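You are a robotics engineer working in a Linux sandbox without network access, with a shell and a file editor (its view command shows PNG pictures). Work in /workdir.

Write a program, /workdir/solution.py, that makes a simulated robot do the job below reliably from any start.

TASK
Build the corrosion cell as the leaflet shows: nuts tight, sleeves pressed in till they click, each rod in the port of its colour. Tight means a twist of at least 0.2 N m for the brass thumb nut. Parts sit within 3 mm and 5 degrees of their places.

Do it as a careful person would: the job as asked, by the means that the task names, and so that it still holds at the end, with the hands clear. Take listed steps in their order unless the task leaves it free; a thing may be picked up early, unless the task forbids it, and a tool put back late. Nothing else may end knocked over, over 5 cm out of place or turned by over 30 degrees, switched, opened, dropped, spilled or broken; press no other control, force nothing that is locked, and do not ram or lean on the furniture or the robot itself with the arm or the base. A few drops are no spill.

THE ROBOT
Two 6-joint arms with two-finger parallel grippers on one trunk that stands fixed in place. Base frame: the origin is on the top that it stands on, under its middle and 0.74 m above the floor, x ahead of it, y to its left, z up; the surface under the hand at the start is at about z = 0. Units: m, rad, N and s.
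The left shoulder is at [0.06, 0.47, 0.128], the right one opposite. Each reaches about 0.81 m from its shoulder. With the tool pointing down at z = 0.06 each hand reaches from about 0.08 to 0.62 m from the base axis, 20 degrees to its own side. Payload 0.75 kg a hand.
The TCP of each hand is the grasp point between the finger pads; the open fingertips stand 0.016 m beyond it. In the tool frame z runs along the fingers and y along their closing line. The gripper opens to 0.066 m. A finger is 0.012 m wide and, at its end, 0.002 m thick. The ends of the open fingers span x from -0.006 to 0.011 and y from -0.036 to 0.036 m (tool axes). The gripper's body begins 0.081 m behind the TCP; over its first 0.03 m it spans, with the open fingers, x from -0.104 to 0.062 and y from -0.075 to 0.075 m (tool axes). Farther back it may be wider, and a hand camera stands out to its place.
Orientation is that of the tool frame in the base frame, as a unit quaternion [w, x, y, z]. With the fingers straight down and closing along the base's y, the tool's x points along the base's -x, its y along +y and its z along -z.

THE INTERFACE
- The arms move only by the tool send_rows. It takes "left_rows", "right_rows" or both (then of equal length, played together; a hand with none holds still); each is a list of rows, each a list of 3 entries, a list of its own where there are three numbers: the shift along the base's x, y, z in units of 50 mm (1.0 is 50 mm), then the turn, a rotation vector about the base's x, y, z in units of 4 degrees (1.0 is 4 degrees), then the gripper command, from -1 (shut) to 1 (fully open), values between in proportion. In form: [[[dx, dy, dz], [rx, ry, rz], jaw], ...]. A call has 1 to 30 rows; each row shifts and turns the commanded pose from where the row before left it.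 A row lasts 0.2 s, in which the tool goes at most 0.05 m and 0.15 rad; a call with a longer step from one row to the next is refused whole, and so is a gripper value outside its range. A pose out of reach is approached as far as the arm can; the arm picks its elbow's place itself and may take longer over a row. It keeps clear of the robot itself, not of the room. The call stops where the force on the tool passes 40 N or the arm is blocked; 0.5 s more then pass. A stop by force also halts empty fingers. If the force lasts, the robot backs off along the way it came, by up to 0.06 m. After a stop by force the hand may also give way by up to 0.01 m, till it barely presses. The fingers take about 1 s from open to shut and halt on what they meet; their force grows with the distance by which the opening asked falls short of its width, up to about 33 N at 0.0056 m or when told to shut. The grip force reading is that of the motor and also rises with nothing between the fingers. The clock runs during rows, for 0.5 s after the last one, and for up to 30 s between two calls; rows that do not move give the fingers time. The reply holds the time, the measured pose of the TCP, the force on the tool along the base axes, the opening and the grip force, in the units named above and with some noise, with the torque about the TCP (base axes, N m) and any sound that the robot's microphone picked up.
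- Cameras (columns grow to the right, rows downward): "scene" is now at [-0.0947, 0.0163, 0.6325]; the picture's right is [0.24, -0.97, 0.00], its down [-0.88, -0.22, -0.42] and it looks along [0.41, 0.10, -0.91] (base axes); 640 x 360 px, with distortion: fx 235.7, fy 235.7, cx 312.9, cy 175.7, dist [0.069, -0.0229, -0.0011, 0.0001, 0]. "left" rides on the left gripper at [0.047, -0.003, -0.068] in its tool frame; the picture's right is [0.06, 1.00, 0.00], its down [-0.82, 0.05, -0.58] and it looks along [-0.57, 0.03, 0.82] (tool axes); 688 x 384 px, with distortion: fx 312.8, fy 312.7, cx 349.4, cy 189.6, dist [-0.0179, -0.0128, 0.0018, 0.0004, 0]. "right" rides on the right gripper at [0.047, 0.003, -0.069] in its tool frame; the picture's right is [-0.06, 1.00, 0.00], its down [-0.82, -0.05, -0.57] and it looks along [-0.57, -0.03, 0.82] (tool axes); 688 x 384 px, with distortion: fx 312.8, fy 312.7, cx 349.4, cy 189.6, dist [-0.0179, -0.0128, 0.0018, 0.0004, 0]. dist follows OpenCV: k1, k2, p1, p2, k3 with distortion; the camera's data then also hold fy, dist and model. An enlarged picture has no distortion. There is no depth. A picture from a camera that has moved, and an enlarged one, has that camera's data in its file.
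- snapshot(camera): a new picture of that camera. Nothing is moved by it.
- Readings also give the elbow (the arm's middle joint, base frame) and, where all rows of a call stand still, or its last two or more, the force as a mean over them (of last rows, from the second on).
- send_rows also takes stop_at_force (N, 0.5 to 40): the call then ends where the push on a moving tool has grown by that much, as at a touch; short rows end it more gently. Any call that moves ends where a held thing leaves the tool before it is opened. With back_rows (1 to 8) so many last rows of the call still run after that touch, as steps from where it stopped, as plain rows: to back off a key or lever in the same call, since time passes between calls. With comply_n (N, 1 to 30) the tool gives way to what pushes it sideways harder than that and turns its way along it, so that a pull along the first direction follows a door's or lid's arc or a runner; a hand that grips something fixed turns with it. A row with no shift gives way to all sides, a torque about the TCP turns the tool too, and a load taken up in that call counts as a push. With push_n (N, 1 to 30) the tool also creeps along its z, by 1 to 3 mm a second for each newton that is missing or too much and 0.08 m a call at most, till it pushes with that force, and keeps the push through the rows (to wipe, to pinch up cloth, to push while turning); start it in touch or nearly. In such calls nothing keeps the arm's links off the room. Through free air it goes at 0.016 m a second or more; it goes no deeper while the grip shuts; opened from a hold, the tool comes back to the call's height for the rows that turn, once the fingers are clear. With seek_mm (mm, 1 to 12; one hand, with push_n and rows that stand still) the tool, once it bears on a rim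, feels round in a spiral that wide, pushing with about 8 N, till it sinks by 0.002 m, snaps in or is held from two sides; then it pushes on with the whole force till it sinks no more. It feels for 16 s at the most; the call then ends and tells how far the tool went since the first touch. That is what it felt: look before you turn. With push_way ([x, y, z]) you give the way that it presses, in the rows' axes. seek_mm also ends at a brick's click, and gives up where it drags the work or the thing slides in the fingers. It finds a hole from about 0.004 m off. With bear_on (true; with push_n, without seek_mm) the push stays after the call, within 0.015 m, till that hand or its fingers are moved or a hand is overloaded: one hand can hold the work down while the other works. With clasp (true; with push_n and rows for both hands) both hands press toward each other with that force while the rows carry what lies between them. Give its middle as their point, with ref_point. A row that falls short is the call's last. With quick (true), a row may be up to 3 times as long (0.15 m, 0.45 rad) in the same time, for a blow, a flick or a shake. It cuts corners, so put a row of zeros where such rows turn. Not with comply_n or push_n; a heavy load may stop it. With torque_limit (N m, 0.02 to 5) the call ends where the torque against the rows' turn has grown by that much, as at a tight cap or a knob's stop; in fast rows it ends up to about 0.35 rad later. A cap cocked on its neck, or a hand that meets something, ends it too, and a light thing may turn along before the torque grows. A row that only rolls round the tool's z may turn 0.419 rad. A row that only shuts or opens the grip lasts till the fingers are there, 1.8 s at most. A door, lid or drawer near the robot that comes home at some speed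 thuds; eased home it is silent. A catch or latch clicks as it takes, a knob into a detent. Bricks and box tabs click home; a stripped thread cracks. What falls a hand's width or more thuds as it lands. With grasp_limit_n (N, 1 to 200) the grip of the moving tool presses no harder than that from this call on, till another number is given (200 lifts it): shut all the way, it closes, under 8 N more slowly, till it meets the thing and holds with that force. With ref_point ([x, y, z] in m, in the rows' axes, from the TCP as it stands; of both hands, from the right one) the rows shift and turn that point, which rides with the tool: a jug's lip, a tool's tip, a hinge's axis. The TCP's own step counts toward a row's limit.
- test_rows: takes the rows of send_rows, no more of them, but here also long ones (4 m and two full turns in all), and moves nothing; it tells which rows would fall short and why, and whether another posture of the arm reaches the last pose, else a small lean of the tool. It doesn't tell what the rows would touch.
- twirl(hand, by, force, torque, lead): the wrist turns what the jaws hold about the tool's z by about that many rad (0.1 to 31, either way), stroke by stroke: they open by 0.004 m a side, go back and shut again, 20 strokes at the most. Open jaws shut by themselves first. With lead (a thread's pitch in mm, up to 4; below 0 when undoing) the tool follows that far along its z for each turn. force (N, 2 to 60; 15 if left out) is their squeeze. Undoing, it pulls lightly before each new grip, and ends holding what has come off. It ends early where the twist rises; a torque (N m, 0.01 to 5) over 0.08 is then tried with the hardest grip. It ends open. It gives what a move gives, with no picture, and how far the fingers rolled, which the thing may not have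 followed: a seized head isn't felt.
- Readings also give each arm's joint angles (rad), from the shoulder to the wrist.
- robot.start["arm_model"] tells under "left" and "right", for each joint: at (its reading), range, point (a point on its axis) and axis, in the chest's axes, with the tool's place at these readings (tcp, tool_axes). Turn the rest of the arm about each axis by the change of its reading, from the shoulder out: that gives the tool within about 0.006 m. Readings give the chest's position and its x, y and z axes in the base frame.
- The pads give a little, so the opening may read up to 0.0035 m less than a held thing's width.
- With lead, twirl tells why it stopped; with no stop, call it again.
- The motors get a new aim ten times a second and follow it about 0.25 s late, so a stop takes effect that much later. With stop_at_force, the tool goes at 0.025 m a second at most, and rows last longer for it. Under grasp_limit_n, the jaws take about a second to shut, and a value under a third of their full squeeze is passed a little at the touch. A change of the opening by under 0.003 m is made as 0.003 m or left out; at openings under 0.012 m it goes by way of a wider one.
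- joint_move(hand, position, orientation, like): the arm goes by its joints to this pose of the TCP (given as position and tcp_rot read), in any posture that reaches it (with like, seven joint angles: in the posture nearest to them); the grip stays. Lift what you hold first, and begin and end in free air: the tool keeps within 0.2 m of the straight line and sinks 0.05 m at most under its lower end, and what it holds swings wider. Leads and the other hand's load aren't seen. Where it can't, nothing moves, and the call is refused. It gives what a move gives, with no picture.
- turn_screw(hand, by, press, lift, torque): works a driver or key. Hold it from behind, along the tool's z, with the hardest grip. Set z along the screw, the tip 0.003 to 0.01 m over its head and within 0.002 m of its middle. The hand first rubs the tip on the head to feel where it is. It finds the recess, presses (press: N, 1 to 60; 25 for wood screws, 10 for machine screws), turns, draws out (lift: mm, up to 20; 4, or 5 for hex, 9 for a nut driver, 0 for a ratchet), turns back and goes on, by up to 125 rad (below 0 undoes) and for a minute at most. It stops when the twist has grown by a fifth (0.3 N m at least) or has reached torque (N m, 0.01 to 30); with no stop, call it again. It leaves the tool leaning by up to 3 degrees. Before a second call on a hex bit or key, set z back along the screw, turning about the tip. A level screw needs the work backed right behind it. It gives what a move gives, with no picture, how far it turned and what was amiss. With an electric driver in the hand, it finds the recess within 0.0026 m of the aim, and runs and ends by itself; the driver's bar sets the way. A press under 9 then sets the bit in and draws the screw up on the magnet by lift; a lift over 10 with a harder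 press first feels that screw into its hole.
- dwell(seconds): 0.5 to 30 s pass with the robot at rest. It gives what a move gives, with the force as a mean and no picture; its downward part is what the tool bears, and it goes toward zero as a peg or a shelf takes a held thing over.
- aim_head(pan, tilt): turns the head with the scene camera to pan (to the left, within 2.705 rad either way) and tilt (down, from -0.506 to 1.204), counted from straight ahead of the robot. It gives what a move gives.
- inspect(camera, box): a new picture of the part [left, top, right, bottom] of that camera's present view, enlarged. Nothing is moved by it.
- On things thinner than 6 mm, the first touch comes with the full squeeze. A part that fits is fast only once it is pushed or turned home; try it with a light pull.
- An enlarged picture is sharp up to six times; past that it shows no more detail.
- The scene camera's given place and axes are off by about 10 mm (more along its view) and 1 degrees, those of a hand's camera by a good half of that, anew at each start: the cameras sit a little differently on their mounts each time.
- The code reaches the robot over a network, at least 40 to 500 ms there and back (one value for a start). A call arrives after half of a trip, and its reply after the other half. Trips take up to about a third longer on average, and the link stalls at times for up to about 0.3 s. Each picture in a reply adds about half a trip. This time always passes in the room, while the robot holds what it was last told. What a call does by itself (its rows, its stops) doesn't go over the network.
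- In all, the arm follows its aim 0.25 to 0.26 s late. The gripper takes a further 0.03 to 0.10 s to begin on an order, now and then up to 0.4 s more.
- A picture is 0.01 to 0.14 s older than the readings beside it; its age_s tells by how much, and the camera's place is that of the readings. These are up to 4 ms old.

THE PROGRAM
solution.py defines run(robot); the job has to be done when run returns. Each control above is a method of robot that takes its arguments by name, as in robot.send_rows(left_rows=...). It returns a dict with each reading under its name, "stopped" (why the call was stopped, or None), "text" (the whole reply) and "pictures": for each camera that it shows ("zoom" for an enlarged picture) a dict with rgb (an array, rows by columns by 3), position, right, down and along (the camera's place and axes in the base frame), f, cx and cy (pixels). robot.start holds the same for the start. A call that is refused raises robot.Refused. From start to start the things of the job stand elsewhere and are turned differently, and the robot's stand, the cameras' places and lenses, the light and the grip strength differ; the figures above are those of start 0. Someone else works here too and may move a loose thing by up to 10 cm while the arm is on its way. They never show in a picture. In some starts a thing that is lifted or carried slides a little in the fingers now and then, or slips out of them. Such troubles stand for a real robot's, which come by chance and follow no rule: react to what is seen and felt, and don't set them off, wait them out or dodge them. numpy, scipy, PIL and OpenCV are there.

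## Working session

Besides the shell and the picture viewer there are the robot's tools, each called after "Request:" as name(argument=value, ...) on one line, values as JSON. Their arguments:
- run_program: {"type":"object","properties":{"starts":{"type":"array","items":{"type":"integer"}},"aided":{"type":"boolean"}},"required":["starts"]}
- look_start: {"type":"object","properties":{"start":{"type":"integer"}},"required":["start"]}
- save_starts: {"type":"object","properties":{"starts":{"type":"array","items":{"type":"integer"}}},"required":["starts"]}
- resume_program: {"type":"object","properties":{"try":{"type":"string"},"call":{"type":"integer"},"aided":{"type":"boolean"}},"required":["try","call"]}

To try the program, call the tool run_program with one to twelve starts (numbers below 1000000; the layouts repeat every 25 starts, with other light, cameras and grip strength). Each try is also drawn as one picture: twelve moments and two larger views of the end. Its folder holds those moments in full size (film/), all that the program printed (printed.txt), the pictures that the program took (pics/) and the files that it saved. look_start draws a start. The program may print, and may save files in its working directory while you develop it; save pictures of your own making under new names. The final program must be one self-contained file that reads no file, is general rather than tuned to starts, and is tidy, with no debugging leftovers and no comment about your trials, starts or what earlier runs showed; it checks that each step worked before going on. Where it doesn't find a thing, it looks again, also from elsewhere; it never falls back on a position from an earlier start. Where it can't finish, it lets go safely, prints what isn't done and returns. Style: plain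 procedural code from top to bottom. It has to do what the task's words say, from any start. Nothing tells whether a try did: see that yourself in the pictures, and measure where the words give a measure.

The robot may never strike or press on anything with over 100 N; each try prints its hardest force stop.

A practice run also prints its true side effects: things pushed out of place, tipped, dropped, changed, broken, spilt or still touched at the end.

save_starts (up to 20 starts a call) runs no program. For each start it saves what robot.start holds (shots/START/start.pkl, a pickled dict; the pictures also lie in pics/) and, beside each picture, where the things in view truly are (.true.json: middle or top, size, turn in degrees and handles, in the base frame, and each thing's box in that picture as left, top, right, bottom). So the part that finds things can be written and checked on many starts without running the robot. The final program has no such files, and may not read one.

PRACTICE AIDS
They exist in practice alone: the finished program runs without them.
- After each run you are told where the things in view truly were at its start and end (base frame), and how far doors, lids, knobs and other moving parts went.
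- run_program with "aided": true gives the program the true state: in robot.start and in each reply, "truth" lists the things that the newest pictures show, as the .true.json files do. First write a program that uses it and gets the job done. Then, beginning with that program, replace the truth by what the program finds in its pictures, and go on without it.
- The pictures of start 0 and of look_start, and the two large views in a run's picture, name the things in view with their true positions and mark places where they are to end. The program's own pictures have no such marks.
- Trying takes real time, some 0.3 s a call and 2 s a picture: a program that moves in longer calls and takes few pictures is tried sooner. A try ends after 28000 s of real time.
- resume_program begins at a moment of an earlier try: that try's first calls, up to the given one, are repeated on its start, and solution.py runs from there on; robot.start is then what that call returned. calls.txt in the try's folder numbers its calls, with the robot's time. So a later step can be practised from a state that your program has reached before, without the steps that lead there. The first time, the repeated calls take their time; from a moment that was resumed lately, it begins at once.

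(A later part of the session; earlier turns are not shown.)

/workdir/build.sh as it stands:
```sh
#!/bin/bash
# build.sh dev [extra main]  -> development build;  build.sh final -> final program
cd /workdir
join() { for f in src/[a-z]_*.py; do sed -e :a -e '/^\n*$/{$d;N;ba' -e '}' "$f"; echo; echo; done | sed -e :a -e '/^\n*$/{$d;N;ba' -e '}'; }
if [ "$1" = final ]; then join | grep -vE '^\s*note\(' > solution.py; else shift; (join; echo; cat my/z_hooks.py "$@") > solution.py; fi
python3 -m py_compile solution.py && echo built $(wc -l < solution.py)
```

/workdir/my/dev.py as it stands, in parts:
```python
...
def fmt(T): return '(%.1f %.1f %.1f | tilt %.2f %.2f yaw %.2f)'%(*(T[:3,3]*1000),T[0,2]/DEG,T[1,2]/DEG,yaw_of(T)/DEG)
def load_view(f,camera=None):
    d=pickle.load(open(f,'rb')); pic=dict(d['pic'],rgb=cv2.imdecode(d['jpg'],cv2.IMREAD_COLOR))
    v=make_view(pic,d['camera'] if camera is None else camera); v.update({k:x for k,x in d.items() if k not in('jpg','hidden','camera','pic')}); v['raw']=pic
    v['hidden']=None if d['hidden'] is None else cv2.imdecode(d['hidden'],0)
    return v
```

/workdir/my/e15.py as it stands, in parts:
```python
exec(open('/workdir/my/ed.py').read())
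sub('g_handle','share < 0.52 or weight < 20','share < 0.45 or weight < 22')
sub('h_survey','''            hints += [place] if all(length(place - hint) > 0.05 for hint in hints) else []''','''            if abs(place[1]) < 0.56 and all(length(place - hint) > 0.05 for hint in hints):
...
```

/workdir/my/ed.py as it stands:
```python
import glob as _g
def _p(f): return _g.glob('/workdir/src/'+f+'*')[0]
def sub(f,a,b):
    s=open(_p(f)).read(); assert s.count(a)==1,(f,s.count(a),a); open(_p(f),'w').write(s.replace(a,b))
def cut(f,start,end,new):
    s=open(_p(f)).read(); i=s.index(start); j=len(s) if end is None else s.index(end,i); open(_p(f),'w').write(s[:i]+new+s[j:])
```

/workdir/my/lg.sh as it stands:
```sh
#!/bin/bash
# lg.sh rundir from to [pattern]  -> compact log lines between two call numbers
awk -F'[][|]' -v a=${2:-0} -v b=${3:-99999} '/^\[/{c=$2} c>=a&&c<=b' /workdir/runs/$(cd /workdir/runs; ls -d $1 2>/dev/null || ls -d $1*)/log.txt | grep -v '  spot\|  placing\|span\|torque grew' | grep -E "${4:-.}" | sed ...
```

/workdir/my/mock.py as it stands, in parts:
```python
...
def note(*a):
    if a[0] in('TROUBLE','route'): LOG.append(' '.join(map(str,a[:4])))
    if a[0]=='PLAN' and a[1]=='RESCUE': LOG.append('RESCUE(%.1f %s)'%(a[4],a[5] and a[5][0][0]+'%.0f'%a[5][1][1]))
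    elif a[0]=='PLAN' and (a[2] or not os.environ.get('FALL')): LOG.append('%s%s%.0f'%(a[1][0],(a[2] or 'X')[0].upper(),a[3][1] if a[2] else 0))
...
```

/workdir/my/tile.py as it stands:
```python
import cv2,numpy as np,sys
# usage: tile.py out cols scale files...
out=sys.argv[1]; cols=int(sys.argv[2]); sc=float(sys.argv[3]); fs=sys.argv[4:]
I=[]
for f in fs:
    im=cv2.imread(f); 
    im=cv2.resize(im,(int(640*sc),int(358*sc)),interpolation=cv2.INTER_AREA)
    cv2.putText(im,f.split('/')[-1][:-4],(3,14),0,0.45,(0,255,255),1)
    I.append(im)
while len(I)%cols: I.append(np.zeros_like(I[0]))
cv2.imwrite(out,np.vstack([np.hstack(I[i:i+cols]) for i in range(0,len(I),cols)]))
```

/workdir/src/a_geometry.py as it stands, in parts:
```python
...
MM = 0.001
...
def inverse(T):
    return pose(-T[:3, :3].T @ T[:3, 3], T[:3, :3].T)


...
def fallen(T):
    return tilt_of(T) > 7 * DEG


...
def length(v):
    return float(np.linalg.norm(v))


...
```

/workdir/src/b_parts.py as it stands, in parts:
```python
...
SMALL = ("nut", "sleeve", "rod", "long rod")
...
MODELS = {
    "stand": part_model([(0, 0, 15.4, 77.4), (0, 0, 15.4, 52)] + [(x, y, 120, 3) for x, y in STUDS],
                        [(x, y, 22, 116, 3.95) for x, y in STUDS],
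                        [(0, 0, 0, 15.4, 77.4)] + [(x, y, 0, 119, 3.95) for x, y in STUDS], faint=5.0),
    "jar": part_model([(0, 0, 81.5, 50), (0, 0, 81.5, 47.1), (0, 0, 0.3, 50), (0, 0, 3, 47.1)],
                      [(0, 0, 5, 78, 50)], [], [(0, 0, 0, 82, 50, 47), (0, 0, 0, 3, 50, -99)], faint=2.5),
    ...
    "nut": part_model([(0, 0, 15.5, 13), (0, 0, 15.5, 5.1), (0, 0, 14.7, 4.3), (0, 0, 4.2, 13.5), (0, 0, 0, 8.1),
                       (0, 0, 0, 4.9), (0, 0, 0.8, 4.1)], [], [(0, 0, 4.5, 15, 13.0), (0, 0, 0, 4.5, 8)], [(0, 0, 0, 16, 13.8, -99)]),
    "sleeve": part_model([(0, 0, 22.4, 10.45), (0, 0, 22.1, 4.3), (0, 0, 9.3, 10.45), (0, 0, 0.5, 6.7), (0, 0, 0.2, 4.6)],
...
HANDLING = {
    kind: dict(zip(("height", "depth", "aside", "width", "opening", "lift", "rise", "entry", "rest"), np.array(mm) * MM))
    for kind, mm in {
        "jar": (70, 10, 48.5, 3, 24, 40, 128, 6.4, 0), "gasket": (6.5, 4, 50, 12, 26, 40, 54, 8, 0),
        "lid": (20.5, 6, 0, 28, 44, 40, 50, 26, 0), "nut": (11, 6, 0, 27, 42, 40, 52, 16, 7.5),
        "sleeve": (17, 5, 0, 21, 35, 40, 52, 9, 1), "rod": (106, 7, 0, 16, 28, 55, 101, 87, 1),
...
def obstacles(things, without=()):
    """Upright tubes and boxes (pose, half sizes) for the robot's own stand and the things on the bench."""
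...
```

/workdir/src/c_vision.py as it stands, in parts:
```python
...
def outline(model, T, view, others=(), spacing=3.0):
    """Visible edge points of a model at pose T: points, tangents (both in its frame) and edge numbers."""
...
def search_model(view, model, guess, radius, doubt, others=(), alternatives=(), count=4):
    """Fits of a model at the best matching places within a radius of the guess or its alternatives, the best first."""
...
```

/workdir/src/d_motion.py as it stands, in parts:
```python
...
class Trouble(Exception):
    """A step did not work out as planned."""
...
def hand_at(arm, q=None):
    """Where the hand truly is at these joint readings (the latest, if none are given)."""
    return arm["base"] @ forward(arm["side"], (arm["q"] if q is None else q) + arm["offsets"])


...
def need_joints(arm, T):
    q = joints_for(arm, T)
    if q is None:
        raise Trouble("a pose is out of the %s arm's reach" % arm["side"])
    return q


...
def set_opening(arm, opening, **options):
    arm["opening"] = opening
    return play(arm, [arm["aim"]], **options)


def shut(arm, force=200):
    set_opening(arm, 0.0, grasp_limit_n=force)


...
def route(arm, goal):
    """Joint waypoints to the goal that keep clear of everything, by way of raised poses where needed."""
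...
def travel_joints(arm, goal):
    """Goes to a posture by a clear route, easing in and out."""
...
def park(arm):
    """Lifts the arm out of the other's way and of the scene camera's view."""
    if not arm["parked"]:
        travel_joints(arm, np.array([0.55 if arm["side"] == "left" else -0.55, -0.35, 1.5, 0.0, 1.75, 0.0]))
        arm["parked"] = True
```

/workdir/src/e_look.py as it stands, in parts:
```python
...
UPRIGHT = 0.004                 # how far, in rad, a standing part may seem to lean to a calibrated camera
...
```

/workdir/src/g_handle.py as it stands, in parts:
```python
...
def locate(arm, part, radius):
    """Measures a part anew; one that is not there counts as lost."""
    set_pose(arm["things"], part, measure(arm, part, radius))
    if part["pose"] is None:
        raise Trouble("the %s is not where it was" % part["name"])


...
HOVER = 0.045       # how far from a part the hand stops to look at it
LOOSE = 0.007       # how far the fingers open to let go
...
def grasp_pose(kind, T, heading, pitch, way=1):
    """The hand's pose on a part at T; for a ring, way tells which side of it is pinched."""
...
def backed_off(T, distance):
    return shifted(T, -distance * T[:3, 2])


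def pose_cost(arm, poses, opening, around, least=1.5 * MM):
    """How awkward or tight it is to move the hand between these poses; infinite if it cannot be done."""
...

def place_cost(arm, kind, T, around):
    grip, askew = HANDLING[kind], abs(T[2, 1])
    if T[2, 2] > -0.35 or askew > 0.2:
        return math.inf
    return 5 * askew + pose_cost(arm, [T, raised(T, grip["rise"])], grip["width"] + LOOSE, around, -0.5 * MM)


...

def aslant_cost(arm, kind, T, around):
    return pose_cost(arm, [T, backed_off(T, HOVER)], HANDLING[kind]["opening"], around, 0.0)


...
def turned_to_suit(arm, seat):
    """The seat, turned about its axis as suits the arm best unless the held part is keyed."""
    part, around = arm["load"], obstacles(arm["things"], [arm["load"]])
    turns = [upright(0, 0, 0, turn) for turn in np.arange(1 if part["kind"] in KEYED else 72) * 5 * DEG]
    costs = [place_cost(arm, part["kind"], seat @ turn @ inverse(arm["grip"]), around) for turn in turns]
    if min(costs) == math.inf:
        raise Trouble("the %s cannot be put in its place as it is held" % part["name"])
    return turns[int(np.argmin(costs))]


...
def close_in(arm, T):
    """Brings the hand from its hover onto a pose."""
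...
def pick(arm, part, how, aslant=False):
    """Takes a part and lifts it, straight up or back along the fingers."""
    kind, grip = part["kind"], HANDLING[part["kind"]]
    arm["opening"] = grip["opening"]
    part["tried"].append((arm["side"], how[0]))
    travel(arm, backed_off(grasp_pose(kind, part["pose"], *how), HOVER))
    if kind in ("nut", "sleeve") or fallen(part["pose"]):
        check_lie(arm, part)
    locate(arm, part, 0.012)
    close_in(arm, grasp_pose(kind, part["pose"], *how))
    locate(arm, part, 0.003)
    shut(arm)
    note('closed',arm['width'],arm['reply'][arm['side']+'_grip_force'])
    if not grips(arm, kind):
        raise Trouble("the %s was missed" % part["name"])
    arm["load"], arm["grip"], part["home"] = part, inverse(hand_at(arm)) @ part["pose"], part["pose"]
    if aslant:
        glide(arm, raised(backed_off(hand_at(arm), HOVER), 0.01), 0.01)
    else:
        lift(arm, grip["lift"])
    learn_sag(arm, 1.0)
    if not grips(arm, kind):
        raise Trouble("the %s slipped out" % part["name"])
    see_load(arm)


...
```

```bash
cd /workdir; W=190 my/lg.sh 037_start10 0 99999 | grep -v 'any way\|rods\|line_up\|evidence -\|evidence [0-9] \|sink\|press' | head -150
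```

```text
471 STEP install_next ['nut'] 
471 PLAN nut None None inf
471 PLAN RESCUE nut (173.7 -106.6 31.5 | -0.4 -0.1 22.0) inf None
471 PLAN RESCUE nut (173.7 -106.6 31.5 | -0.4 -0.1 22.0) 2.8247690493180064 ('right', array([310., -45.]), '(113.4 -177.6 13.0 | 53.8 -19.6 -20.0)')
471 route 0.022 0.008 (0, 3, [228, 56, 25, 16, 18])
473 lie nut #1 [ 173.61 -106.58 16.38] (174.3 -105.3 30.0 | 0.4 -0.6 -105.8) tilt 179 evidence 78 share 0.71 
474 measure nut #2 (174.3 -104.6 29.3 | 1.9 -1.4 -71.3) 0.64 
479 closed in (-0.4 -0.2 0.6 | -0.3 0.1 -0.0)
480 measure nut #3 (174.5 -105.1 28.2 | -0.3 -0.2 61.5) 0.74 
481 closed 0.0262 33.1
483 load nut #4 0.69 [-0.82 -0.63 -0.43 0. -0.05 0. ] (194.2 -130.1 69.5 | -0.1 -0.1 92.3) 
485 load nut #5 0.58 [ 0.12 -0.04 0.04 -0.35 1.62 0. ] (112.9 -176.3 54.9 | 53.7 -19.8 -70.0) 
488 set down [ 0.03 -2.55 -0.88] [-1.5 2.2 3.5]
491 PLAN nut None None inf
491 PLAN RESCUE nut (113.4 -177.6 13.0 | 53.8 -19.6 -70.0) 2.0231078742571085 ('right', array([340., -40.]), '(120.0 -180.0 0 | 0 0.0 0.0)')
493 lie nut #6 [ 120. -180. 0.] (110.5 -175.8 10.6 | 53.9 -19.4 -19.7) tilt 89 evidence 67 share 0.72 
494 measure nut #7 (110.4 -175.9 10.3 | 54.0 -19.2 -19.6) 0.64 
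497 closed in (1.0 -0.5 0.1 | 0.1 -0.1 0.0)
498 measure nut #8 (109.4 -175.6 5.7 | 54.0 -19.2 -19.5) 0.47 
499 closed 0.0258 33.3
501 load nut #9 0.55 [-0.75 -0.04 -0.64 -0.37 5.52 0.01] (135.5 -185.6 51.7 | 53.6 -19.1 -19.3) 
501 TROUBLE the nut cannot be put in its place as it is held File "solution.py", line 1478, in turned_to_suit
503 load nut #10 0.62 [-0.96 0.39 1.45 -0.02 0.09 0. ] (135.1 -184.4 100.6 | 53.5 -19.2 -19.5) 
505 load nut #11 0.61 [-0.02 -0.03 0. -0.03 0.04 -0. ] (111.0 -174.3 46.3 | 53.9 -19.3 -19.6) 
507 set down [-2.88 -3.63 -1.01] [-2.1 -1.3 0.7]
510 STEP install_next ['nut'] 
510 PLAN nut None None inf
510 PLAN RESCUE nut (109.4 -175.6 5.7 | 54.0 -19.2 -19.5) 3.6593846000479138 ('right', array([340., -40.]), '(120.0 -180.0 0 | 0 0.0 0.0)')
512 lie nut #12 [ 116. -177.98 -7.69] (108.3 -177.6 10.4 | 54.0 -19.1 -19.5) tilt 89 evidence 59 share 0.71 
513 measure nut #13 (108.4 -177.6 10.5 | 54.0 -19.1 -19.5) 0.65 
516 closed in (-0.5 0.9 -0.7 | -0.1 0.4 0.3)
517 measure nut #14 (109.0 -178.1 11.0 | 54.0 -19.2 -19.5) 0.64 
518 closed 0.0256 33.2
520 load nut #15 0.78 [-0.65 1.17 -0.33 -0.68 0.02 -0.01] (136.4 -185.6 55.3 | 53.8 -19.6 -19.3) 
522 load nut #16 0.72 [ 0.04 0.06 -0.1 0.01 -0.01 0. ] (118.7 -181.0 40.9 | 0.5 0.3 -25.3) 
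524 set down [ 1.64 -3.86 -0.33] [ 0. -1.5 5.4]
527 PLAN nut right [210. 0.] 2.1152803120456203
530 lie nut #17 [ 120. -180. 0.] (118.9 -181.4 -0.4 | -0.3 0 -0.0) tilt 0 evidence 84 share 0.80 
531 measure nut #18 (118.8 -181.4 -0.4 | 0 0 -25.0) 0.81 
533 closed in (-0.1 -0.1 -0.8 | 0 -0.1 0.1)
534 measure nut #19 (119.1 -181.8 -0.6 | -0.1 0 -25.0) 0.81 
535 closed 0.026 33.2
537 load nut #20 0.87 [ 0.67 -0.17 -0.78 -0.04 1.52 0. ] (118.9 -181.1 40.7 | -1.0 -0.9 -25.0) 
539 load nut #21 0.79 [-0.02 0.01 0. -0. 0.05 0. ] (154.6 -91.0 158.7 | -0.3 -0.7 -122.6) 
540 measure lid #22 (168.5 -30.6 93.6 | 0 0.0 -102.6) 0.99 
543 load nut #23 0.81 [ 0.15 -0. -0.24 -0.15 0.36 0. ] (154.5 -94.2 125.9 | -0.4 -0.4 -122.9) 
544 dipped to -7.3 of -8.5 [ 0.73 -1.56 -7.31] [-1.3 -4.7 -0.5]
544 lowered to 8.7 [ 0.73 -1.56 8.69] drift [ 0.36 -0.78 0. ]
548 measure lid #24 (168.5 -30.9 93.7 | 0 0.0 -102.7) 0.98 
549 measure nut #25 (154.2 -94.1 111.2 | 0 0 -122.7) 0.70 
549 seated nut [0.08 0.21 0.02]
549 STEP install_next ['sleeve'] 
549 PLAN sleeve None None inf
549 PLAN RESCUE sleeve (192.7 -237.8 9.9 | -10.4 -56.3 -100.4) inf None
549 PLAN RESCUE sleeve (192.7 -237.8 9.9 | -10.4 -56.3 -100.4) 1.4570607448740298 ('right', array([80., 0.]), '(113.5 -168.7 10.3 | 28.6 -49.6 -60.0)')
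551 lie sleeve #26 [ 190.32 -250.58 -0.34] (193.1 -238.5 10.3 | -10.5 -56.3 -100.6) tilt 89 evidence 96 share 0.75 
552 measure sleeve #27 (193.1 -238.5 10.4 | -10.5 -56.3 -100.6) 0.60 
554 closed in (1.1 -0.3 -0.1 | 0.2 0 0.1)
555 measure sleeve #28 (193.3 -238.6 10.7 | -10.5 -56.3 -100.6) 0.69 
556 closed 0.0197 33.1
558 load sleeve #29 0.70 [1.12 0.16 0.24 0. 0.18 0. ] (193.4 -240.3 64.8 | -10.8 -56.3 -100.9) 
560 load sleeve #30 0.69 [-0.02 0.01 0.05 0. 0.06 0. ] (112.5 -169.8 49.9 | 28.4 -49.8 -60.4) 
562 set down [-0.19 -1.05 -0.5 ] [ 0.1 -3.1 7.2]
565 PLAN sleeve None None inf
565 PLAN RESCUE sleeve (113.5 -168.7 10.3 | 28.6 -49.6 -60.0) 2.188463768326138 ('right', array([300., -40.]), '(120.0 -180.0 0 | 0 0.0 0.0)')
568 lie sleeve #31 [ 120. -180. 0.] (113.2 -167.8 10.6 | 28.4 -49.8 -60.4) tilt 89 evidence 92 share 0.81 
569 measure sleeve #32 (113.4 -167.9 10.7 | 28.4 -49.7 -60.4) 0.67 
572 closed in (-0.4 -0.3 0.1 | -0.1 0.1 -0.3)
573 measure sleeve #33 (113.6 -167.7 12.4 | 28.3 -49.8 -60.5) 0.42 
573 TROUBLE the sleeve is not where it was File "solution.py", line 1352, in locate
575 STEP install_next ['sleeve'] 
586 scene view #34
586 searching ['sleeve'] [[ 118. -180. 0. ]
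 [ 334. -386. 0. ]
 [ 678. 554. 0. ]
 [ -34. 524. 15.4]
 [ 102. -48. 15.4]]
588 search view [ 118. -180. 0.] #35
589 lie sleeve #36 [ 118. -180. 0.] (112.1 -168.2 9.7 | 28.4 -49.7 -60.3) tilt 89 evidence 58 share 0.66 
598 PLAN sleeve None None inf
598 PLAN RESCUE sleeve (112.1 -168.2 9.7 | 28.4 -49.7 -60.3) 2.3442080427667498 ('right', array([120., 45.]), '(120.0 -180.0 0 | 0 0.0 0.0)')
600 lie sleeve #46 [ 118.56 -179.52 -0.5 ] (112.8 -167.2 11.6 | 28.3 -49.7 -59.9) tilt 93 evidence 115 share 0.78 
601 measure sleeve #47 (112.8 -167.3 11.6 | 28.5 -49.6 -59.7) 0.77 
604 closed in (-1.0 -0.5 0.2 | 0 -0.3 -0.2)
605 measure sleeve #48 (113.2 -168.3 11.1 | 28.5 -49.7 -59.8) 0.88 
606 closed 0.0197 33.2
608 load sleeve #49 0.84 [ 1.13 -0.45 -0.22 0. 0.07 0. ] (128.5 -194.6 52.7 | 28.3 -49.8 -60.0) 
610 load sleeve #50 0.98 [ 0.02 -0.01 0.01 -0.21 0.11 -0. ] (118.6 -177.6 41.4 | 0.5 -0.7 -20.6) 
612 set down [ 0.98 -4.8 -0.28] [-1.6 3. 6.2]
615 PLAN sleeve right [210. 0.] 2.1886273147777473
617 lie sleeve #51 [ 120. -180. 0.] (120.5 -183.1 0.3 | 0.2 0.2 -0.0) tilt 0 evidence 102 share 0.94 
618 measure sleeve #52 (120.4 -183.2 0.3 | 0 0.1 -20.0) 0.93 
621 closed in (0.7 0.1 0.6 | 0 0.1 0.2)
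622 measure sleeve #53 (120.5 -183.2 0 | 0.1 0.1 -20.0) 0.94 
623 closed 0.0191 33.0
625 load sleeve #54 0.89 [-0.36 -0.09 0.48 0.01 -0.33 0. ] (120.3 -182.9 39.3 | 0.2 0.1 -20.5) 
627 load sleeve #55 0.93 [-0.06 -0.01 0.19 -0.1 0.09 -0. ] (196.6 -44.3 148.4 | 0 -0.7 -112.5) 
628 measure lid #56 (168.4 -30.5 94.0 | 0 0 -102.7) 1.00 
631 load sleeve #57 0.87 [ 0.02 0. -0.02 0.06 0.13 -0. ] (196.9 -46.6 111.4 | -0.4 -1.1 -112.9) 
636 dipped to -7.4 of -8.0 [-0.26 -0.29 -7.42] [0.4 1.5 0.2]
636 lowered to 1.6 [-0.26 -0.29 1.58] drift [ 0.24 -0.93 0. ]
645 > send_rows F [1.3, 4.4, 1.6] w 0.0283 | heard: snap
647 measure lid #58 (168.4 -30.5 94.0 | 0.1 0 -102.7) 1.00 
648 measure sleeve #59 (196.7 -47.6 95.6 | 0 0 -112.7) 0.97 
648 seated sleeve [ 0.01 -0.27 0.66]
648 STEP install_next ['red rod'] 
648 PLAN red rod None None inf
648 PLAN RESCUE red rod (218.7 148.5 1.2 | -15.6 -53.0 -107.4) 2.4516230219402755 ('left', array([ 70., -30.]), '(305.8 145.1 7.9 | -53.8 19.6 160.0)')
652 lie red rod #60 [190.85 54.19 -1.73] (215.7 142.4 1.3 | -13.4 -54.2 -103.0) tilt 77 evidence 63 share 0.84 
653 measure red rod #61 (215.7 142.4 1.7 | -13.5 -54.2 -103.0) 0.83 
656 closed in (0 -0.4 1.1 | 0 -0.1 0.7)
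657 measure red rod #62 (213.3 140.8 1.7 | -13.5 -54.2 -103.0) 0.00 
657 TROUBLE the red rod is not where it was File "solution.py", line 1352, in locate
659 STEP install_next ['red rod'] 
670 scene view #63
670 searching ['red rod'] [[ 200. 56. 0. ]
 [ 432. -388. 0. ]
 [ 230. -66. 15.4]
 [ 180. -46. 15.4]]
672 search view [200. 56. 0.] #64
673 lie red rod #65 [192. 42. 0.] (216.1 143.4 2.0 | -14.2 -53.6 -106.1) tilt 75 evidence 55 share 0.85 
674 lie red rod #66 [194. 54. 0.] (216.1 143.3 2.0 | -14.2 -53.7 -106.1) tilt 76 evidence 56 share 0.83 
675 lie red rod #67 [192. 48. 15.4] (213.6 145.0 19.8 | -12.5 -55.9 -102.6) tilt 89 evidence 43 share 0.82 
676 lie red rod #68 [190. 36. 15.4] (213.6 145.0 20.1 | -12.6 -55.9 -102.6) tilt 89 evidence 46 share 0.81 
678 PLAN red rod None None inf
678 PLAN RESCUE red rod (216.1 143.3 2.0 | -14.2 -53.7 -106.1) 3.4099674717186126 ('left', array([250., 35.]), '(261.0 268.3 7.9 | -28.6 -49.6 -120.0)')
680 lie red rod #71 [190.9 47.77 -1.07] (219.1 143.9 0.9 | -15.3 -53.6 -107.0) tilt 77 evidence 22 share 0.67 
681 measure red rod #72 (215.8 143.4 3.3 | -13.7 -54.5 -105.6) 0.92 
687 closed in (-0.4 0.2 -0.7 | -0.1 -0.1 0.2)
688 measure red rod #73 (216.3 143.5 4.5 | -13.8 -54.6 -105.7) 0.90 
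689 closed 0.0147 33.5
691 load rod #74 0.78 [-0.62 0.7 0.46 -0.94 -0.49 -0. ] (222.0 169.1 47.9 | -13.3 -54.7 -105.0) 
693 load rod #75 0.84 [ 0.02 0.02 0.02 -0.01 0.06 -0. ] (263.1 268.8 63.0 | -28.5 -49.7 -119.7) 
695 set down [-2.24 2.22 0.55] [-0.3 2.6 9.4]
698 PLAN red rod right [60. 35.] 1.8599353936146037
703 lie red rod #76 [210. 180. -0.] (257.5 271.3 3.9 | -29.0 -49.4 -120.4) tilt 88 evidence 76 share 0.92 
704 measure red rod #77 (257.4 271.4 4.0 | -29.0 -49.4 -120.4) 0.93 
710 closed in (0.3 -1.0 0.7 | 0 -0.1 0.3)
711 measure red rod #78 (257.3 270.9 4.0 | -28.9 -49.4 -120.4) 0.93 
712 closed 0.0147 33.1
714 load rod #79 0.94 [ 0.53 -0.72 -0.61 0.17 0. 0. ] (248.2 247.7 53.8 | -29.4 -49.1 -120.7) 
717 load rod #80 0.92 [ 0.01 -0.01 -0.06 0.17 -0.07 0. ] (195.6 -44.7 132.2 | 0.1 -0.2 173.3) 
718 measure lid #81 (168.3 -30.2 94.5 | 0 0.1 -103.1) 1.00 
721 load rod #82 0.96 [ 0.02 0.01 -0.02 0.03 0.05 -0. ] (196.6 -46.1 129.2 | -0.9 -1.5 172.1) 
728 dipped to -9.6 of -10.0 [ 0.83 -0.46 -9.57] [7.5 9.7 2.7]
729 lowered to 0.8 [ 0.22 -0.43 0.82] drift [ 0.24 -0.93 0. ]
733 measure lid #83 (168.2 -30.2 94.8 | 0 0 -102.8) 0.99 
734 measure red rod #84 (197.4 -47.7 32.5 | -0.2 0 172.2) 0.98 
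734 seated red rod [ 0.42 -0.6 0.74]
734 STEP install_next ['sleeve'] 
```

```bash
cd /workdir; W=150 my/lg.sh 037_start10 636 647 'press|>'; W=170 my/lg.sh 037_start10 734 9999 | grep -v 'any way\|rods\|line_up\|evidence -\|evidence [0-9] \|sink\|measure lid' | head -60; python3 my/tile.py my/a.png 3 0.6 runs/037_start10/dbg/{008,033,062}_*.jpg
```

```text
637 press 9 [ 0.82 -1.03 0.67] [2.6 8.7 8.4] 0.0191
638 press 12 [ 0.86 -1.16 0.22] [2.6 7.8 9.6] 0.0191
639 press 15 [ 0.7 -1.67 -2.03] [0.6 1.7 9.7] 0.0191
640 press 18 [ 0.7 -1.67 -2.03] [ 2.6 6.5 14.1] 0.0193
641 press 21 [ 0.89 -1.09 -2.05] [ 1.4 5.2 17.6] 0.0193
642 press 24 [ 0.89 -1.09 -2.05] [ 1.9 5.7 19.6] 0.0193
643 press 27 [ 0.81 -1.32 -4.3 ] [ 1.4 4.5 21.2] 0.0193
645 > send_rows F [1.3, 4.4, 1.6] w 0.0283 | heard: snap
734 measure red rod #84 (197.4 -47.7 32.5 | -0.2 0 172.2) 0.98 
734 seated red rod [ 0.42 -0.6 0.74]
734 STEP install_next ['sleeve'] 
734 PLAN sleeve None None inf
734 PLAN RESCUE sleeve (326.6 279.7 22.8 | -0.4 0.3 -79.7) inf None
734 PLAN RESCUE sleeve (326.6 279.7 22.8 | -0.4 0.3 -79.7) 1.8776677040737249 ('left', array([200., 50.]), '(222.2 175.6 10.3 | -53.8 19.6 160.0)')
738 lie sleeve #85 [326.56 279.74 0.35] (327.6 279.8 25.0 | -1.0 -0.4 44.3) tilt 179 evidence 63 share 0.64 
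739 measure sleeve #86 (328.1 279.9 25.2 | -0.9 -0.6 69.0) 0.57 
742 closed in (1.1 0.7 0 | 0 0 -0.0)
743 measure sleeve #87 (328.3 279.9 24.8 | 1.7 1.1 65.0) 0.45 
744 closed 0.0195 32.9
746 load sleeve #88 0.55 [ 0.55 0.28 0.53 -0.2 0.41 0. ] (359.7 292.4 61.8 | 1.7 1.1 67.2) 
749 load sleeve #89 0.50 [-0.77 0.15 1.26 0.01 -0.9 0. ] (223.4 176.2 51.1 | -53.8 19.8 179.6) 
752 set down [-1.47 1.46 1.63] [0.6 1.1 3.1]
755 PLAN sleeve None None inf
755 PLAN RESCUE sleeve (222.2 175.6 10.3 | -53.8 19.6 180.0) 2.0425163684310803 ('left', array([160., -40.]), '(270.0 90.0 0 | 0 0.0 0.0)')
758 lie sleeve #90 [210. 180. 0.] (221.5 176.4 9.8 | -53.9 19.3 160.2) tilt 89 evidence 89 share 0.74 
759 measure sleeve #91 (221.4 176.4 10.0 | -53.9 19.4 160.2) 0.68 
762 closed in (1.0 -0.1 0 | 0 0.2 -0.1)
763 measure sleeve #92 (221.7 176.4 10.2 | -53.9 19.3 160.2) 0.50 
764 closed 0.0195 32.6
766 load sleeve #93 0.44 [ 0.15 -0.13 -2.47 0.77 0.55 0.02] (192.7 188.8 55.3 | -54.1 18.9 160.1) 
768 load sleeve #94 0.54 [-0.36 0.11 1.4 -0.15 0.76 0. ] (266.8 87.9 48.5 | 0.1 1.6 159.2) 
772 set down [-1.53 2.52 1.05] [-4.8 5.4 0.8]
775 PLAN sleeve left [10. 0.] 2.1209357491548024
778 lie sleeve #95 [270. 90. 0.] (268.0 93.3 0.5 | -0.2 0 -0.0) tilt 0 evidence 111 share 0.92 
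779 measure sleeve #96 (268.1 93.4 0.5 | -0.1 0 160.0) 0.91 
782 closed in (1.1 0.4 -0.3 | -0.1 0 -0.1)
783 measure sleeve #97 (268.3 93.1 0.5 | -0.1 -0.1 160.0) 0.94 
784 closed 0.0199 32.8
786 load sleeve #98 0.91 [ 0.89 0.12 0.44 -0. -0.2 -0. ] (268.0 91.6 41.6 | -0.1 0.2 159.9) 
788 load sleeve #99 0.95 [ 0.05 -0.01 -0.15 -0. -0.15 -0. ] (137.9 -32.4 146.7 | -0.3 -0.2 127.1) 
792 load sleeve #101 0.95 [ 0.02 -0. -0.02 0. 0.03 -0. ] (134.6 -34.3 114.5 | 0 1.2 127.2) 
797 dipped to -7.3 of -8.0 [-0.7 1.03 -7.26] [ 0. 1.4 -1.4]
797 lowered to 1.7 [-0.7 1.03 1.74] drift [-0.35 0.51 0. ]
798 press 9 [0.15 0.42 1.73] [ 0.8 -7.2 10. ] 0.0199
799 > send_rows F [1.1, -11.2, 14.1] w 0.0199 | heard: snap
799 press 12 [0.17 0.27 0.21] [ 1.1 -11.2 14.1] 0.0199
804 measure sleeve #103 (135.4 -33.3 95.6 | 0 0.1 127.2) 0.93 
804 seated sleeve [-0.06 0.05 0.64]
806 END STATE 
806 END rss 324 MB cpu 195
```

View /workdir/my/a.png

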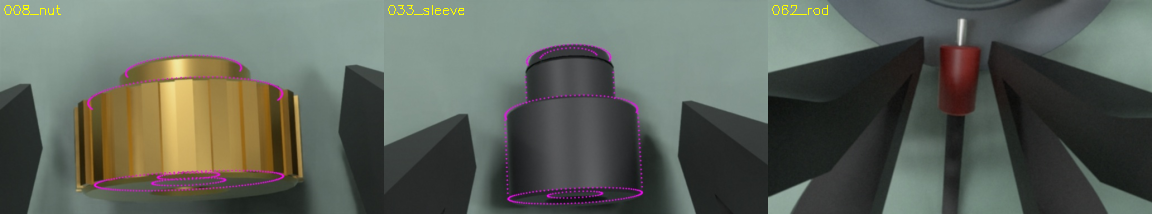

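```bash
cd /workdir; cat > my/t49.py <<'EOF'
exec(open('/workdir/my/dev.py').read())
v=load_view('runs/037_start10/dbg/062_rod.pkl'); T=v['guess']; print(v['camera'][:3,3]*1e3, length(v['camera'][:2,3]-(.1685,-.0306)))
print(len(outline(MODELS['rod'],T,v)[0]),[(len(outline(MODELS['rod'],T,v,[o])[0]),fmt(o[1])) for o in v['others']])
EOF
python3 my/t49.py
```

```text
[197.74  42.67 100.39] 0.07889327670279794
226 [(226, '(168.4 -30.5 -0.0 | tilt 0.00 0.00 yaw -102.68)'), (226, '(169.3 -31.8 9.0 | tilt 0.00 0.00 yaw 52.32)'), (226, '(169.3 -31.8 83.0 | tilt 0.00 0.00 yaw -62.68)'), (0, '(168.4 -30.5 94.0 | tilt 0.00 0.00 yaw -102.68)'), (226, '(196.7 -47.3 95.0 | tilt 0.00 0.00 yaw -112.68)'), (226, '(217.5 270.4 9.0 | tilt -51.84 24.40 yaw 154.80)'), (226, '(263.7 291.4 9.1 | tilt -27.26 50.38 yaw 118.44)'), (226, '(326.6 279.7 22.8 | tilt -0.37 0.31 yaw -79.75)')]
```

```bash
cd /workdir; cat > my/e16.py <<'EOF'
exec(open('/workdir/my/ed.py').read())
sub('b_parts','''(0, 0, 0.8, 4.1)], [], [(0, 0, 4.5, 15, 13.0), (0, 0, 0, 4.5, 8)], [(0, 0, 0, 16, 13.8, -99)]),''','''(0, 0, 0.8, 4.1)], [(0, 0, 5.5, 14, 13.4)],
                      [(0, 0, 4.5, 15, 13.0), (0, 0, 0, 4.5, 8)], [(0, 0, 0, 16, 13.8, -99)]),''')
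sub('g_handle','''def place_cost(arm, kind, T, around):''','''def place_cost(arm, kind, T, around, least=-0.5 * MM):''')
sub('g_handle','''grip["width"] + LOOSE, around, -0.5 * MM)''','''grip["width"] + LOOSE, around, least)''')
sub('g_handle','''def aslant_cost(arm, kind, T, around):
    return pose_cost(arm, [T, backed_off(T, HOVER)], HANDLING[kind]["opening"], around, 0.0)''','''def aslant_cost(arm, kind, T, around, least=0.0):
    return pose_cost(arm, [T, backed_off(T, HOVER)], HANDLING[kind]["opening"], around, least)''')
sub('g_handle','''    costs = [place_cost(arm, part["kind"], seat @ turn @ inverse(arm["grip"]), around) for turn in turns]
    if min(costs) == math.inf:
        raise Trouble("the %s cannot be put in its place as it is held" % part["name"])
    return turns[int(np.argmin(costs))]''','''    for least in (-0.5 * MM, -4 * MM):
        costs = [place_cost(arm, part["kind"], seat @ turn @ inverse(arm["grip"]), around, least) for turn in turns]
        if min(costs) < math.inf:
            return turns[int(np.argmin(costs))]
    raise Trouble("the %s cannot be put in its place as it is held" % part["name"])''')
sub('g_handle','''    close_in(arm, grasp_pose(kind, part["pose"], *how))
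    locate(arm, part, 0.003)
    shut(arm)''','''    T = grasp_pose(kind, part["pose"], *how)
    if aslant_cost(arm, kind, T, obstacles(arm["things"], [part]), -4 * MM) == math.inf:
        raise Trouble("there is less room round the %s than there seemed to be" % part["name"])
    close_in(arm, T)
    if not fallen(part["pose"]):
        locate(arm, part, 0.003)
    shut(arm)''')
EOF
python3 my/e16.py
cat > my/t50.py <<'EOF'
# refit recorded upright nut/sleeve measurements with the present models: share and shift against what the run had
exec(open('/workdir/my/dev.py').read())
import random; random.seed(2)
for kind in ('nut','sleeve'):
    F=[f for f in sorted(glob.glob('runs/033_*/dbg/*_%s.pkl'%kind)) if 'load' not in f]; random.shuffle(F); R=[]
    for f in F[:70]:
        v=load_view(f); T,s,_=search_model(v,MODELS[kind],v['guess'],0.008,[0.003,0.003,0.0015,UPRIGHT,UPRIGHT,0],v['others'])[0]
        R.append((s,*((T-v['T'])[:3,3]*1e3)))
    R=np.array(R); print(kind,'share',np.percentile(R[:,0],[0,5,50]),'shift mean',R[:,1:].mean(0),'max',abs(R[:,1:]).max(0), 'p90',np.percentile(abs(R[:,1:]),90,axis=0))
for n in (6,7,8,12,13,14):
    f=glob.glob('runs/037_start10/dbg/%03d_*.pkl'%n)[0]; v=load_view(f); G=v.get('guess',v['T'])
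    T,s,_=search_model(v,MODELS['nut'],G,0.004,[0.003,0.003,0.0015,.05,.05,0],v['others'])[0]; print(n,fmt(T),'%.2f'%s)
EOF
python3 my/t50.py
cat > my/y6.py <<'EOF'
# practice only: lets go of small parts on purpose, to exercise the recovery
_lift,_travel=lift,travel
_D={'picks':0,'plan':{}}
_pick=pick
def _drop(arm,why):
    note('DROP',why,arm['load']['name'],fmt(hand_at(arm)@arm['grip'])); set_opening(arm,0.04); arm['robot'].dwell(seconds=1.0); _D['now']=None
    raise Trouble('let go on purpose')
def pick(arm,part,how,aslant=False):
    _D['now']=None
    if part['kind'] in SMALL and not aslant: _D['picks']+=1; _D['now']=_D['plan'].get(_D['picks'])
    _pick(arm,part,how,aslant)
    if _D['now']=='lift': _drop(arm,'after lift')
def travel(arm,T):
    if arm['load'] is not None and _D.get('now') not in(None,'lift'):
        park(arm['other']); way=route(arm,need_joints(arm,T)); k=_D['now']*(len(way)-1); i=int(k); q=way[i]+(way[i+1]-way[i])*(k-i)
        travel_joints(arm,q); _drop(arm,'on the way')
    _travel(arm,T)
_run0=_run
def _run(robot):
    rng=np.random.default_rng(int(robot.start['pictures']['scene']['rgb'].astype(np.int64).sum())%100000)
    a,b=rng.choice(np.arange(1,11),2,replace=False)
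    _D['plan']={int(a):'lift',int(rng.integers(11,17)) if rng.random()<0.5 else int(b):float(rng.uniform(0.1,0.9))}
    note('DROP PLAN',_D['plan']); _run0(robot)
EOF
./build.sh dev my/y6.py
```

```text
nut share [0.   0.01 0.79] shift mean [-0.23  0.04  0.02] max [17.62 17.6   1.29] p90 [0.16 0.09 0.1 ]
sleeve share [0.02 0.87 0.93] shift mean [0.08 0.09 0.  ] max [5.76 6.31 0.07] p90 [0.01 0.02 0.03]
6 (110.5 -175.6 10.5 | tilt 53.88 -19.47 yaw -19.84) 0.73
7 (110.5 -175.9 10.3 | tilt 53.97 -19.22 yaw -19.57) 0.58
8 (109.6 -173.8 6.3 | tilt 53.42 -19.93 yaw -20.47) 0.39
12 (108.5 -177.4 10.7 | tilt 53.97 -19.21 yaw -19.56) 0.72
13 (108.4 -177.7 10.5 | tilt 54.06 -18.97 yaw -19.31) 0.59
14 (109.1 -177.3 10.0 | tilt 53.96 -19.27 yaw -19.62) 0.45
built 2374
```

```bash
cd /workdir && ls && cat build.sh && wc -l src/* solution.py && tail -60 solution.py && cat my/y6.py
```

```text
__pycache__
build.sh
my
pics
runs
shots
solution.py
src
start0
#!/bin/bash
# build.sh dev [extra main]  -> development build;  build.sh final -> final program
cd /workdir
join() { for f in src/[a-z]_*.py; do sed -e :a -e '/^\n*$/{$d;N;ba' -e '}' "$f"; echo; echo; done | sed -e :a -e '/^\n*$/{$d;N;ba' -e '}'; }
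if [ "$1" = final ]; then join | grep -vE '^\s*note\(' > solution.py; else shift; (join; echo; cat my/z_hooks.py "$@") > solution.py; fi
python3 -m py_compile solution.py && echo built $(wc -l < solution.py)
   157 src/a_geometry.py
   214 src/b_parts.py
   230 src/c_vision.py
   285 src/d_motion.py
   141 src/e_look.py
   263 src/f_find.py
   393 src/g_handle.py
   177 src/h_survey.py
   319 src/i_steps.py
   103 src/z_main.py
  2374 solution.py
  4656 total
        return call
def _draw(view,P):
    im=np.ascontiguousarray((255*(np.clip(view['rgb'][:,:,::-1],0,255)/255)**0.8).astype(np.uint8))
    for k,pts in enumerate(P):
        for u in project(view,pts):
            if abs(u).max()<3000: cv2.circle(im,tuple(int(v) for v in u*8),7,[(255,0,255),(0,255,255),(255,255,0)][k%3],-1,cv2.LINE_AA,3)
    return im
def dbg(view,name,*items,others=(),**extra):
    _S['n']+=1; f='dbg/%03d_%s'%(_S['n'],name.replace(' ','_'))
    cv2.imwrite(f+'.jpg',_draw(view,[apply(T,outline(MODELS[k],T,view,others,7)[0]) for k,T in items]))
    d={k:v for k,v in view.items() if k not in('rgb','raw','hidden','hsv')}; d['pic']={k:v for k,v in view['raw'].items() if k!='rgb'}
    d['jpg']=cv2.imencode('.jpg',np.clip(view['raw']['rgb'],0,255).astype(np.uint8),[cv2.IMWRITE_JPEG_QUALITY,97])[1]; d['hidden']=None if view['hidden'] is None else cv2.imencode('.png',view['hidden'])[1]; d.update(extra,others=others)
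    _pk.dump(d,open(f+'.pkl','wb'))
    return '#%d'%_S['n']
_make_view=make_view
def make_view(picture,camera):
    v=_make_view(picture,camera); v['raw']=picture; return v
def checkpoint(job):
    rb=job['robot']
    for o in [job]+job['arms']: o['robot']=None
    _pk.dump(dict(job=job,calls=_S['calls'],pictures={k:dict(p,rgb=p['rgb'][:,:,:1]*0) for k,p in rb.start['pictures'].items()}),open('states/%d.pkl'%_S['calls'],'wb'))
    for o in [job]+job['arms']: o['robot']=rb
    return ''
def trouble_picture(job):
    return _tb.format_exc().strip().split('\n')[-3].strip()[-60:]
def load_state(path,robot):
    pass
    d=_pk.load(open(path,'rb')); _S['calls']=d['calls']; robot.start=dict(robot.start,pictures=d['pictures']); job=d['job']
    for o in [job]+job['arms']: o['robot']=robot
    for t in job['things']: t.setdefault('tried',[])
    return job
_run=run
def run(robot):
    try: _run(Wrap(robot))
    finally: note('END','rss %.0f MB cpu %.0f'%(_res.getrusage(0).ru_maxrss/1e3,_time.process_time())); print('calls',_S['calls'],'clock %.0f'%_S['clock'],'real %.0f'%(_time.time()-_S['t0']))
import resource as _res
_end=note
# practice only: lets go of small parts on purpose, to exercise the recovery
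_lift,_travel=lift,travel
_D={'picks':0,'plan':{}}
_pick=pick
def _drop(arm,why):
    note('DROP',why,arm['load']['name'],fmt(hand_at(arm)@arm['grip'])); set_opening(arm,0.04); arm['robot'].dwell(seconds=1.0); _D['now']=None
    raise Trouble('let go on purpose')
def pick(arm,part,how,aslant=False):
    _D['now']=None
    if part['kind'] in SMALL and not aslant: _D['picks']+=1; _D['now']=_D['plan'].get(_D['picks'])
    _pick(arm,part,how,aslant)
    if _D['now']=='lift': _drop(arm,'after lift')
def travel(arm,T):
    if arm['load'] is not None and _D.get('now') not in(None,'lift'):
        park(arm['other']); way=route(arm,need_joints(arm,T)); k=_D['now']*(len(way)-1); i=int(k); q=way[i]+(way[i+1]-way[i])*(k-i)
        travel_joints(arm,q); _drop(arm,'on the way')
    _travel(arm,T)
_run0=_run
def _run(robot):
    rng=np.random.default_rng(int(robot.start['pictures']['scene']['rgb'].astype(np.int64).sum())%100000)
    a,b=rng.choice(np.arange(1,11),2,replace=False)
    _D['plan']={int(a):'lift',int(rng.integers(11,17)) if rng.random()<0.5 else int(b):float(rng.uniform(0.1,0.9))}
    note('DROP PLAN',_D['plan']); _run0(robot)
# practice only: lets go of small parts on purpose, to exercise the recovery
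_lift,_travel=lift,travel
_D={'picks':0,'plan':{}}
_pick=pick
def _drop(arm,why):
    note('DROP',why,arm['load']['name'],fmt(hand_at(arm)@arm['grip'])); set_opening(arm,0.04); arm['robot'].dwell(seconds=1.0); _D['now']=None
    raise Trouble('let go on purpose')
def pick(arm,part,how,aslant=False):
    _D['now']=None
    if part['kind'] in SMALL and not aslant: _D['picks']+=1; _D['now']=_D['plan'].get(_D['picks'])
    _pick(arm,part,how,aslant)
    if _D['now']=='lift': _drop(arm,'after lift')
def travel(arm,T):
    if arm['load'] is not None and _D.get('now') not in(None,'lift'):
        park(arm['other']); way=route(arm,need_joints(arm,T)); k=_D['now']*(len(way)-1); i=int(k); q=way[i]+(way[i+1]-way[i])*(k-i)
        travel_joints(arm,q); _drop(arm,'on the way')
    _travel(arm,T)
_run0=_run
def _run(robot):
    rng=np.random.default_rng(int(robot.start['pictures']['scene']['rgb'].astype(np.int64).sum())%100000)
    a,b=rng.choice(np.arange(1,11),2,replace=False)
    _D['plan']={int(a):'lift',int(rng.integers(11,17)) if rng.random()<0.5 else int(b):float(rng.uniform(0.1,0.9))}
    note('DROP PLAN',_D['plan']); _run0(robot)
```

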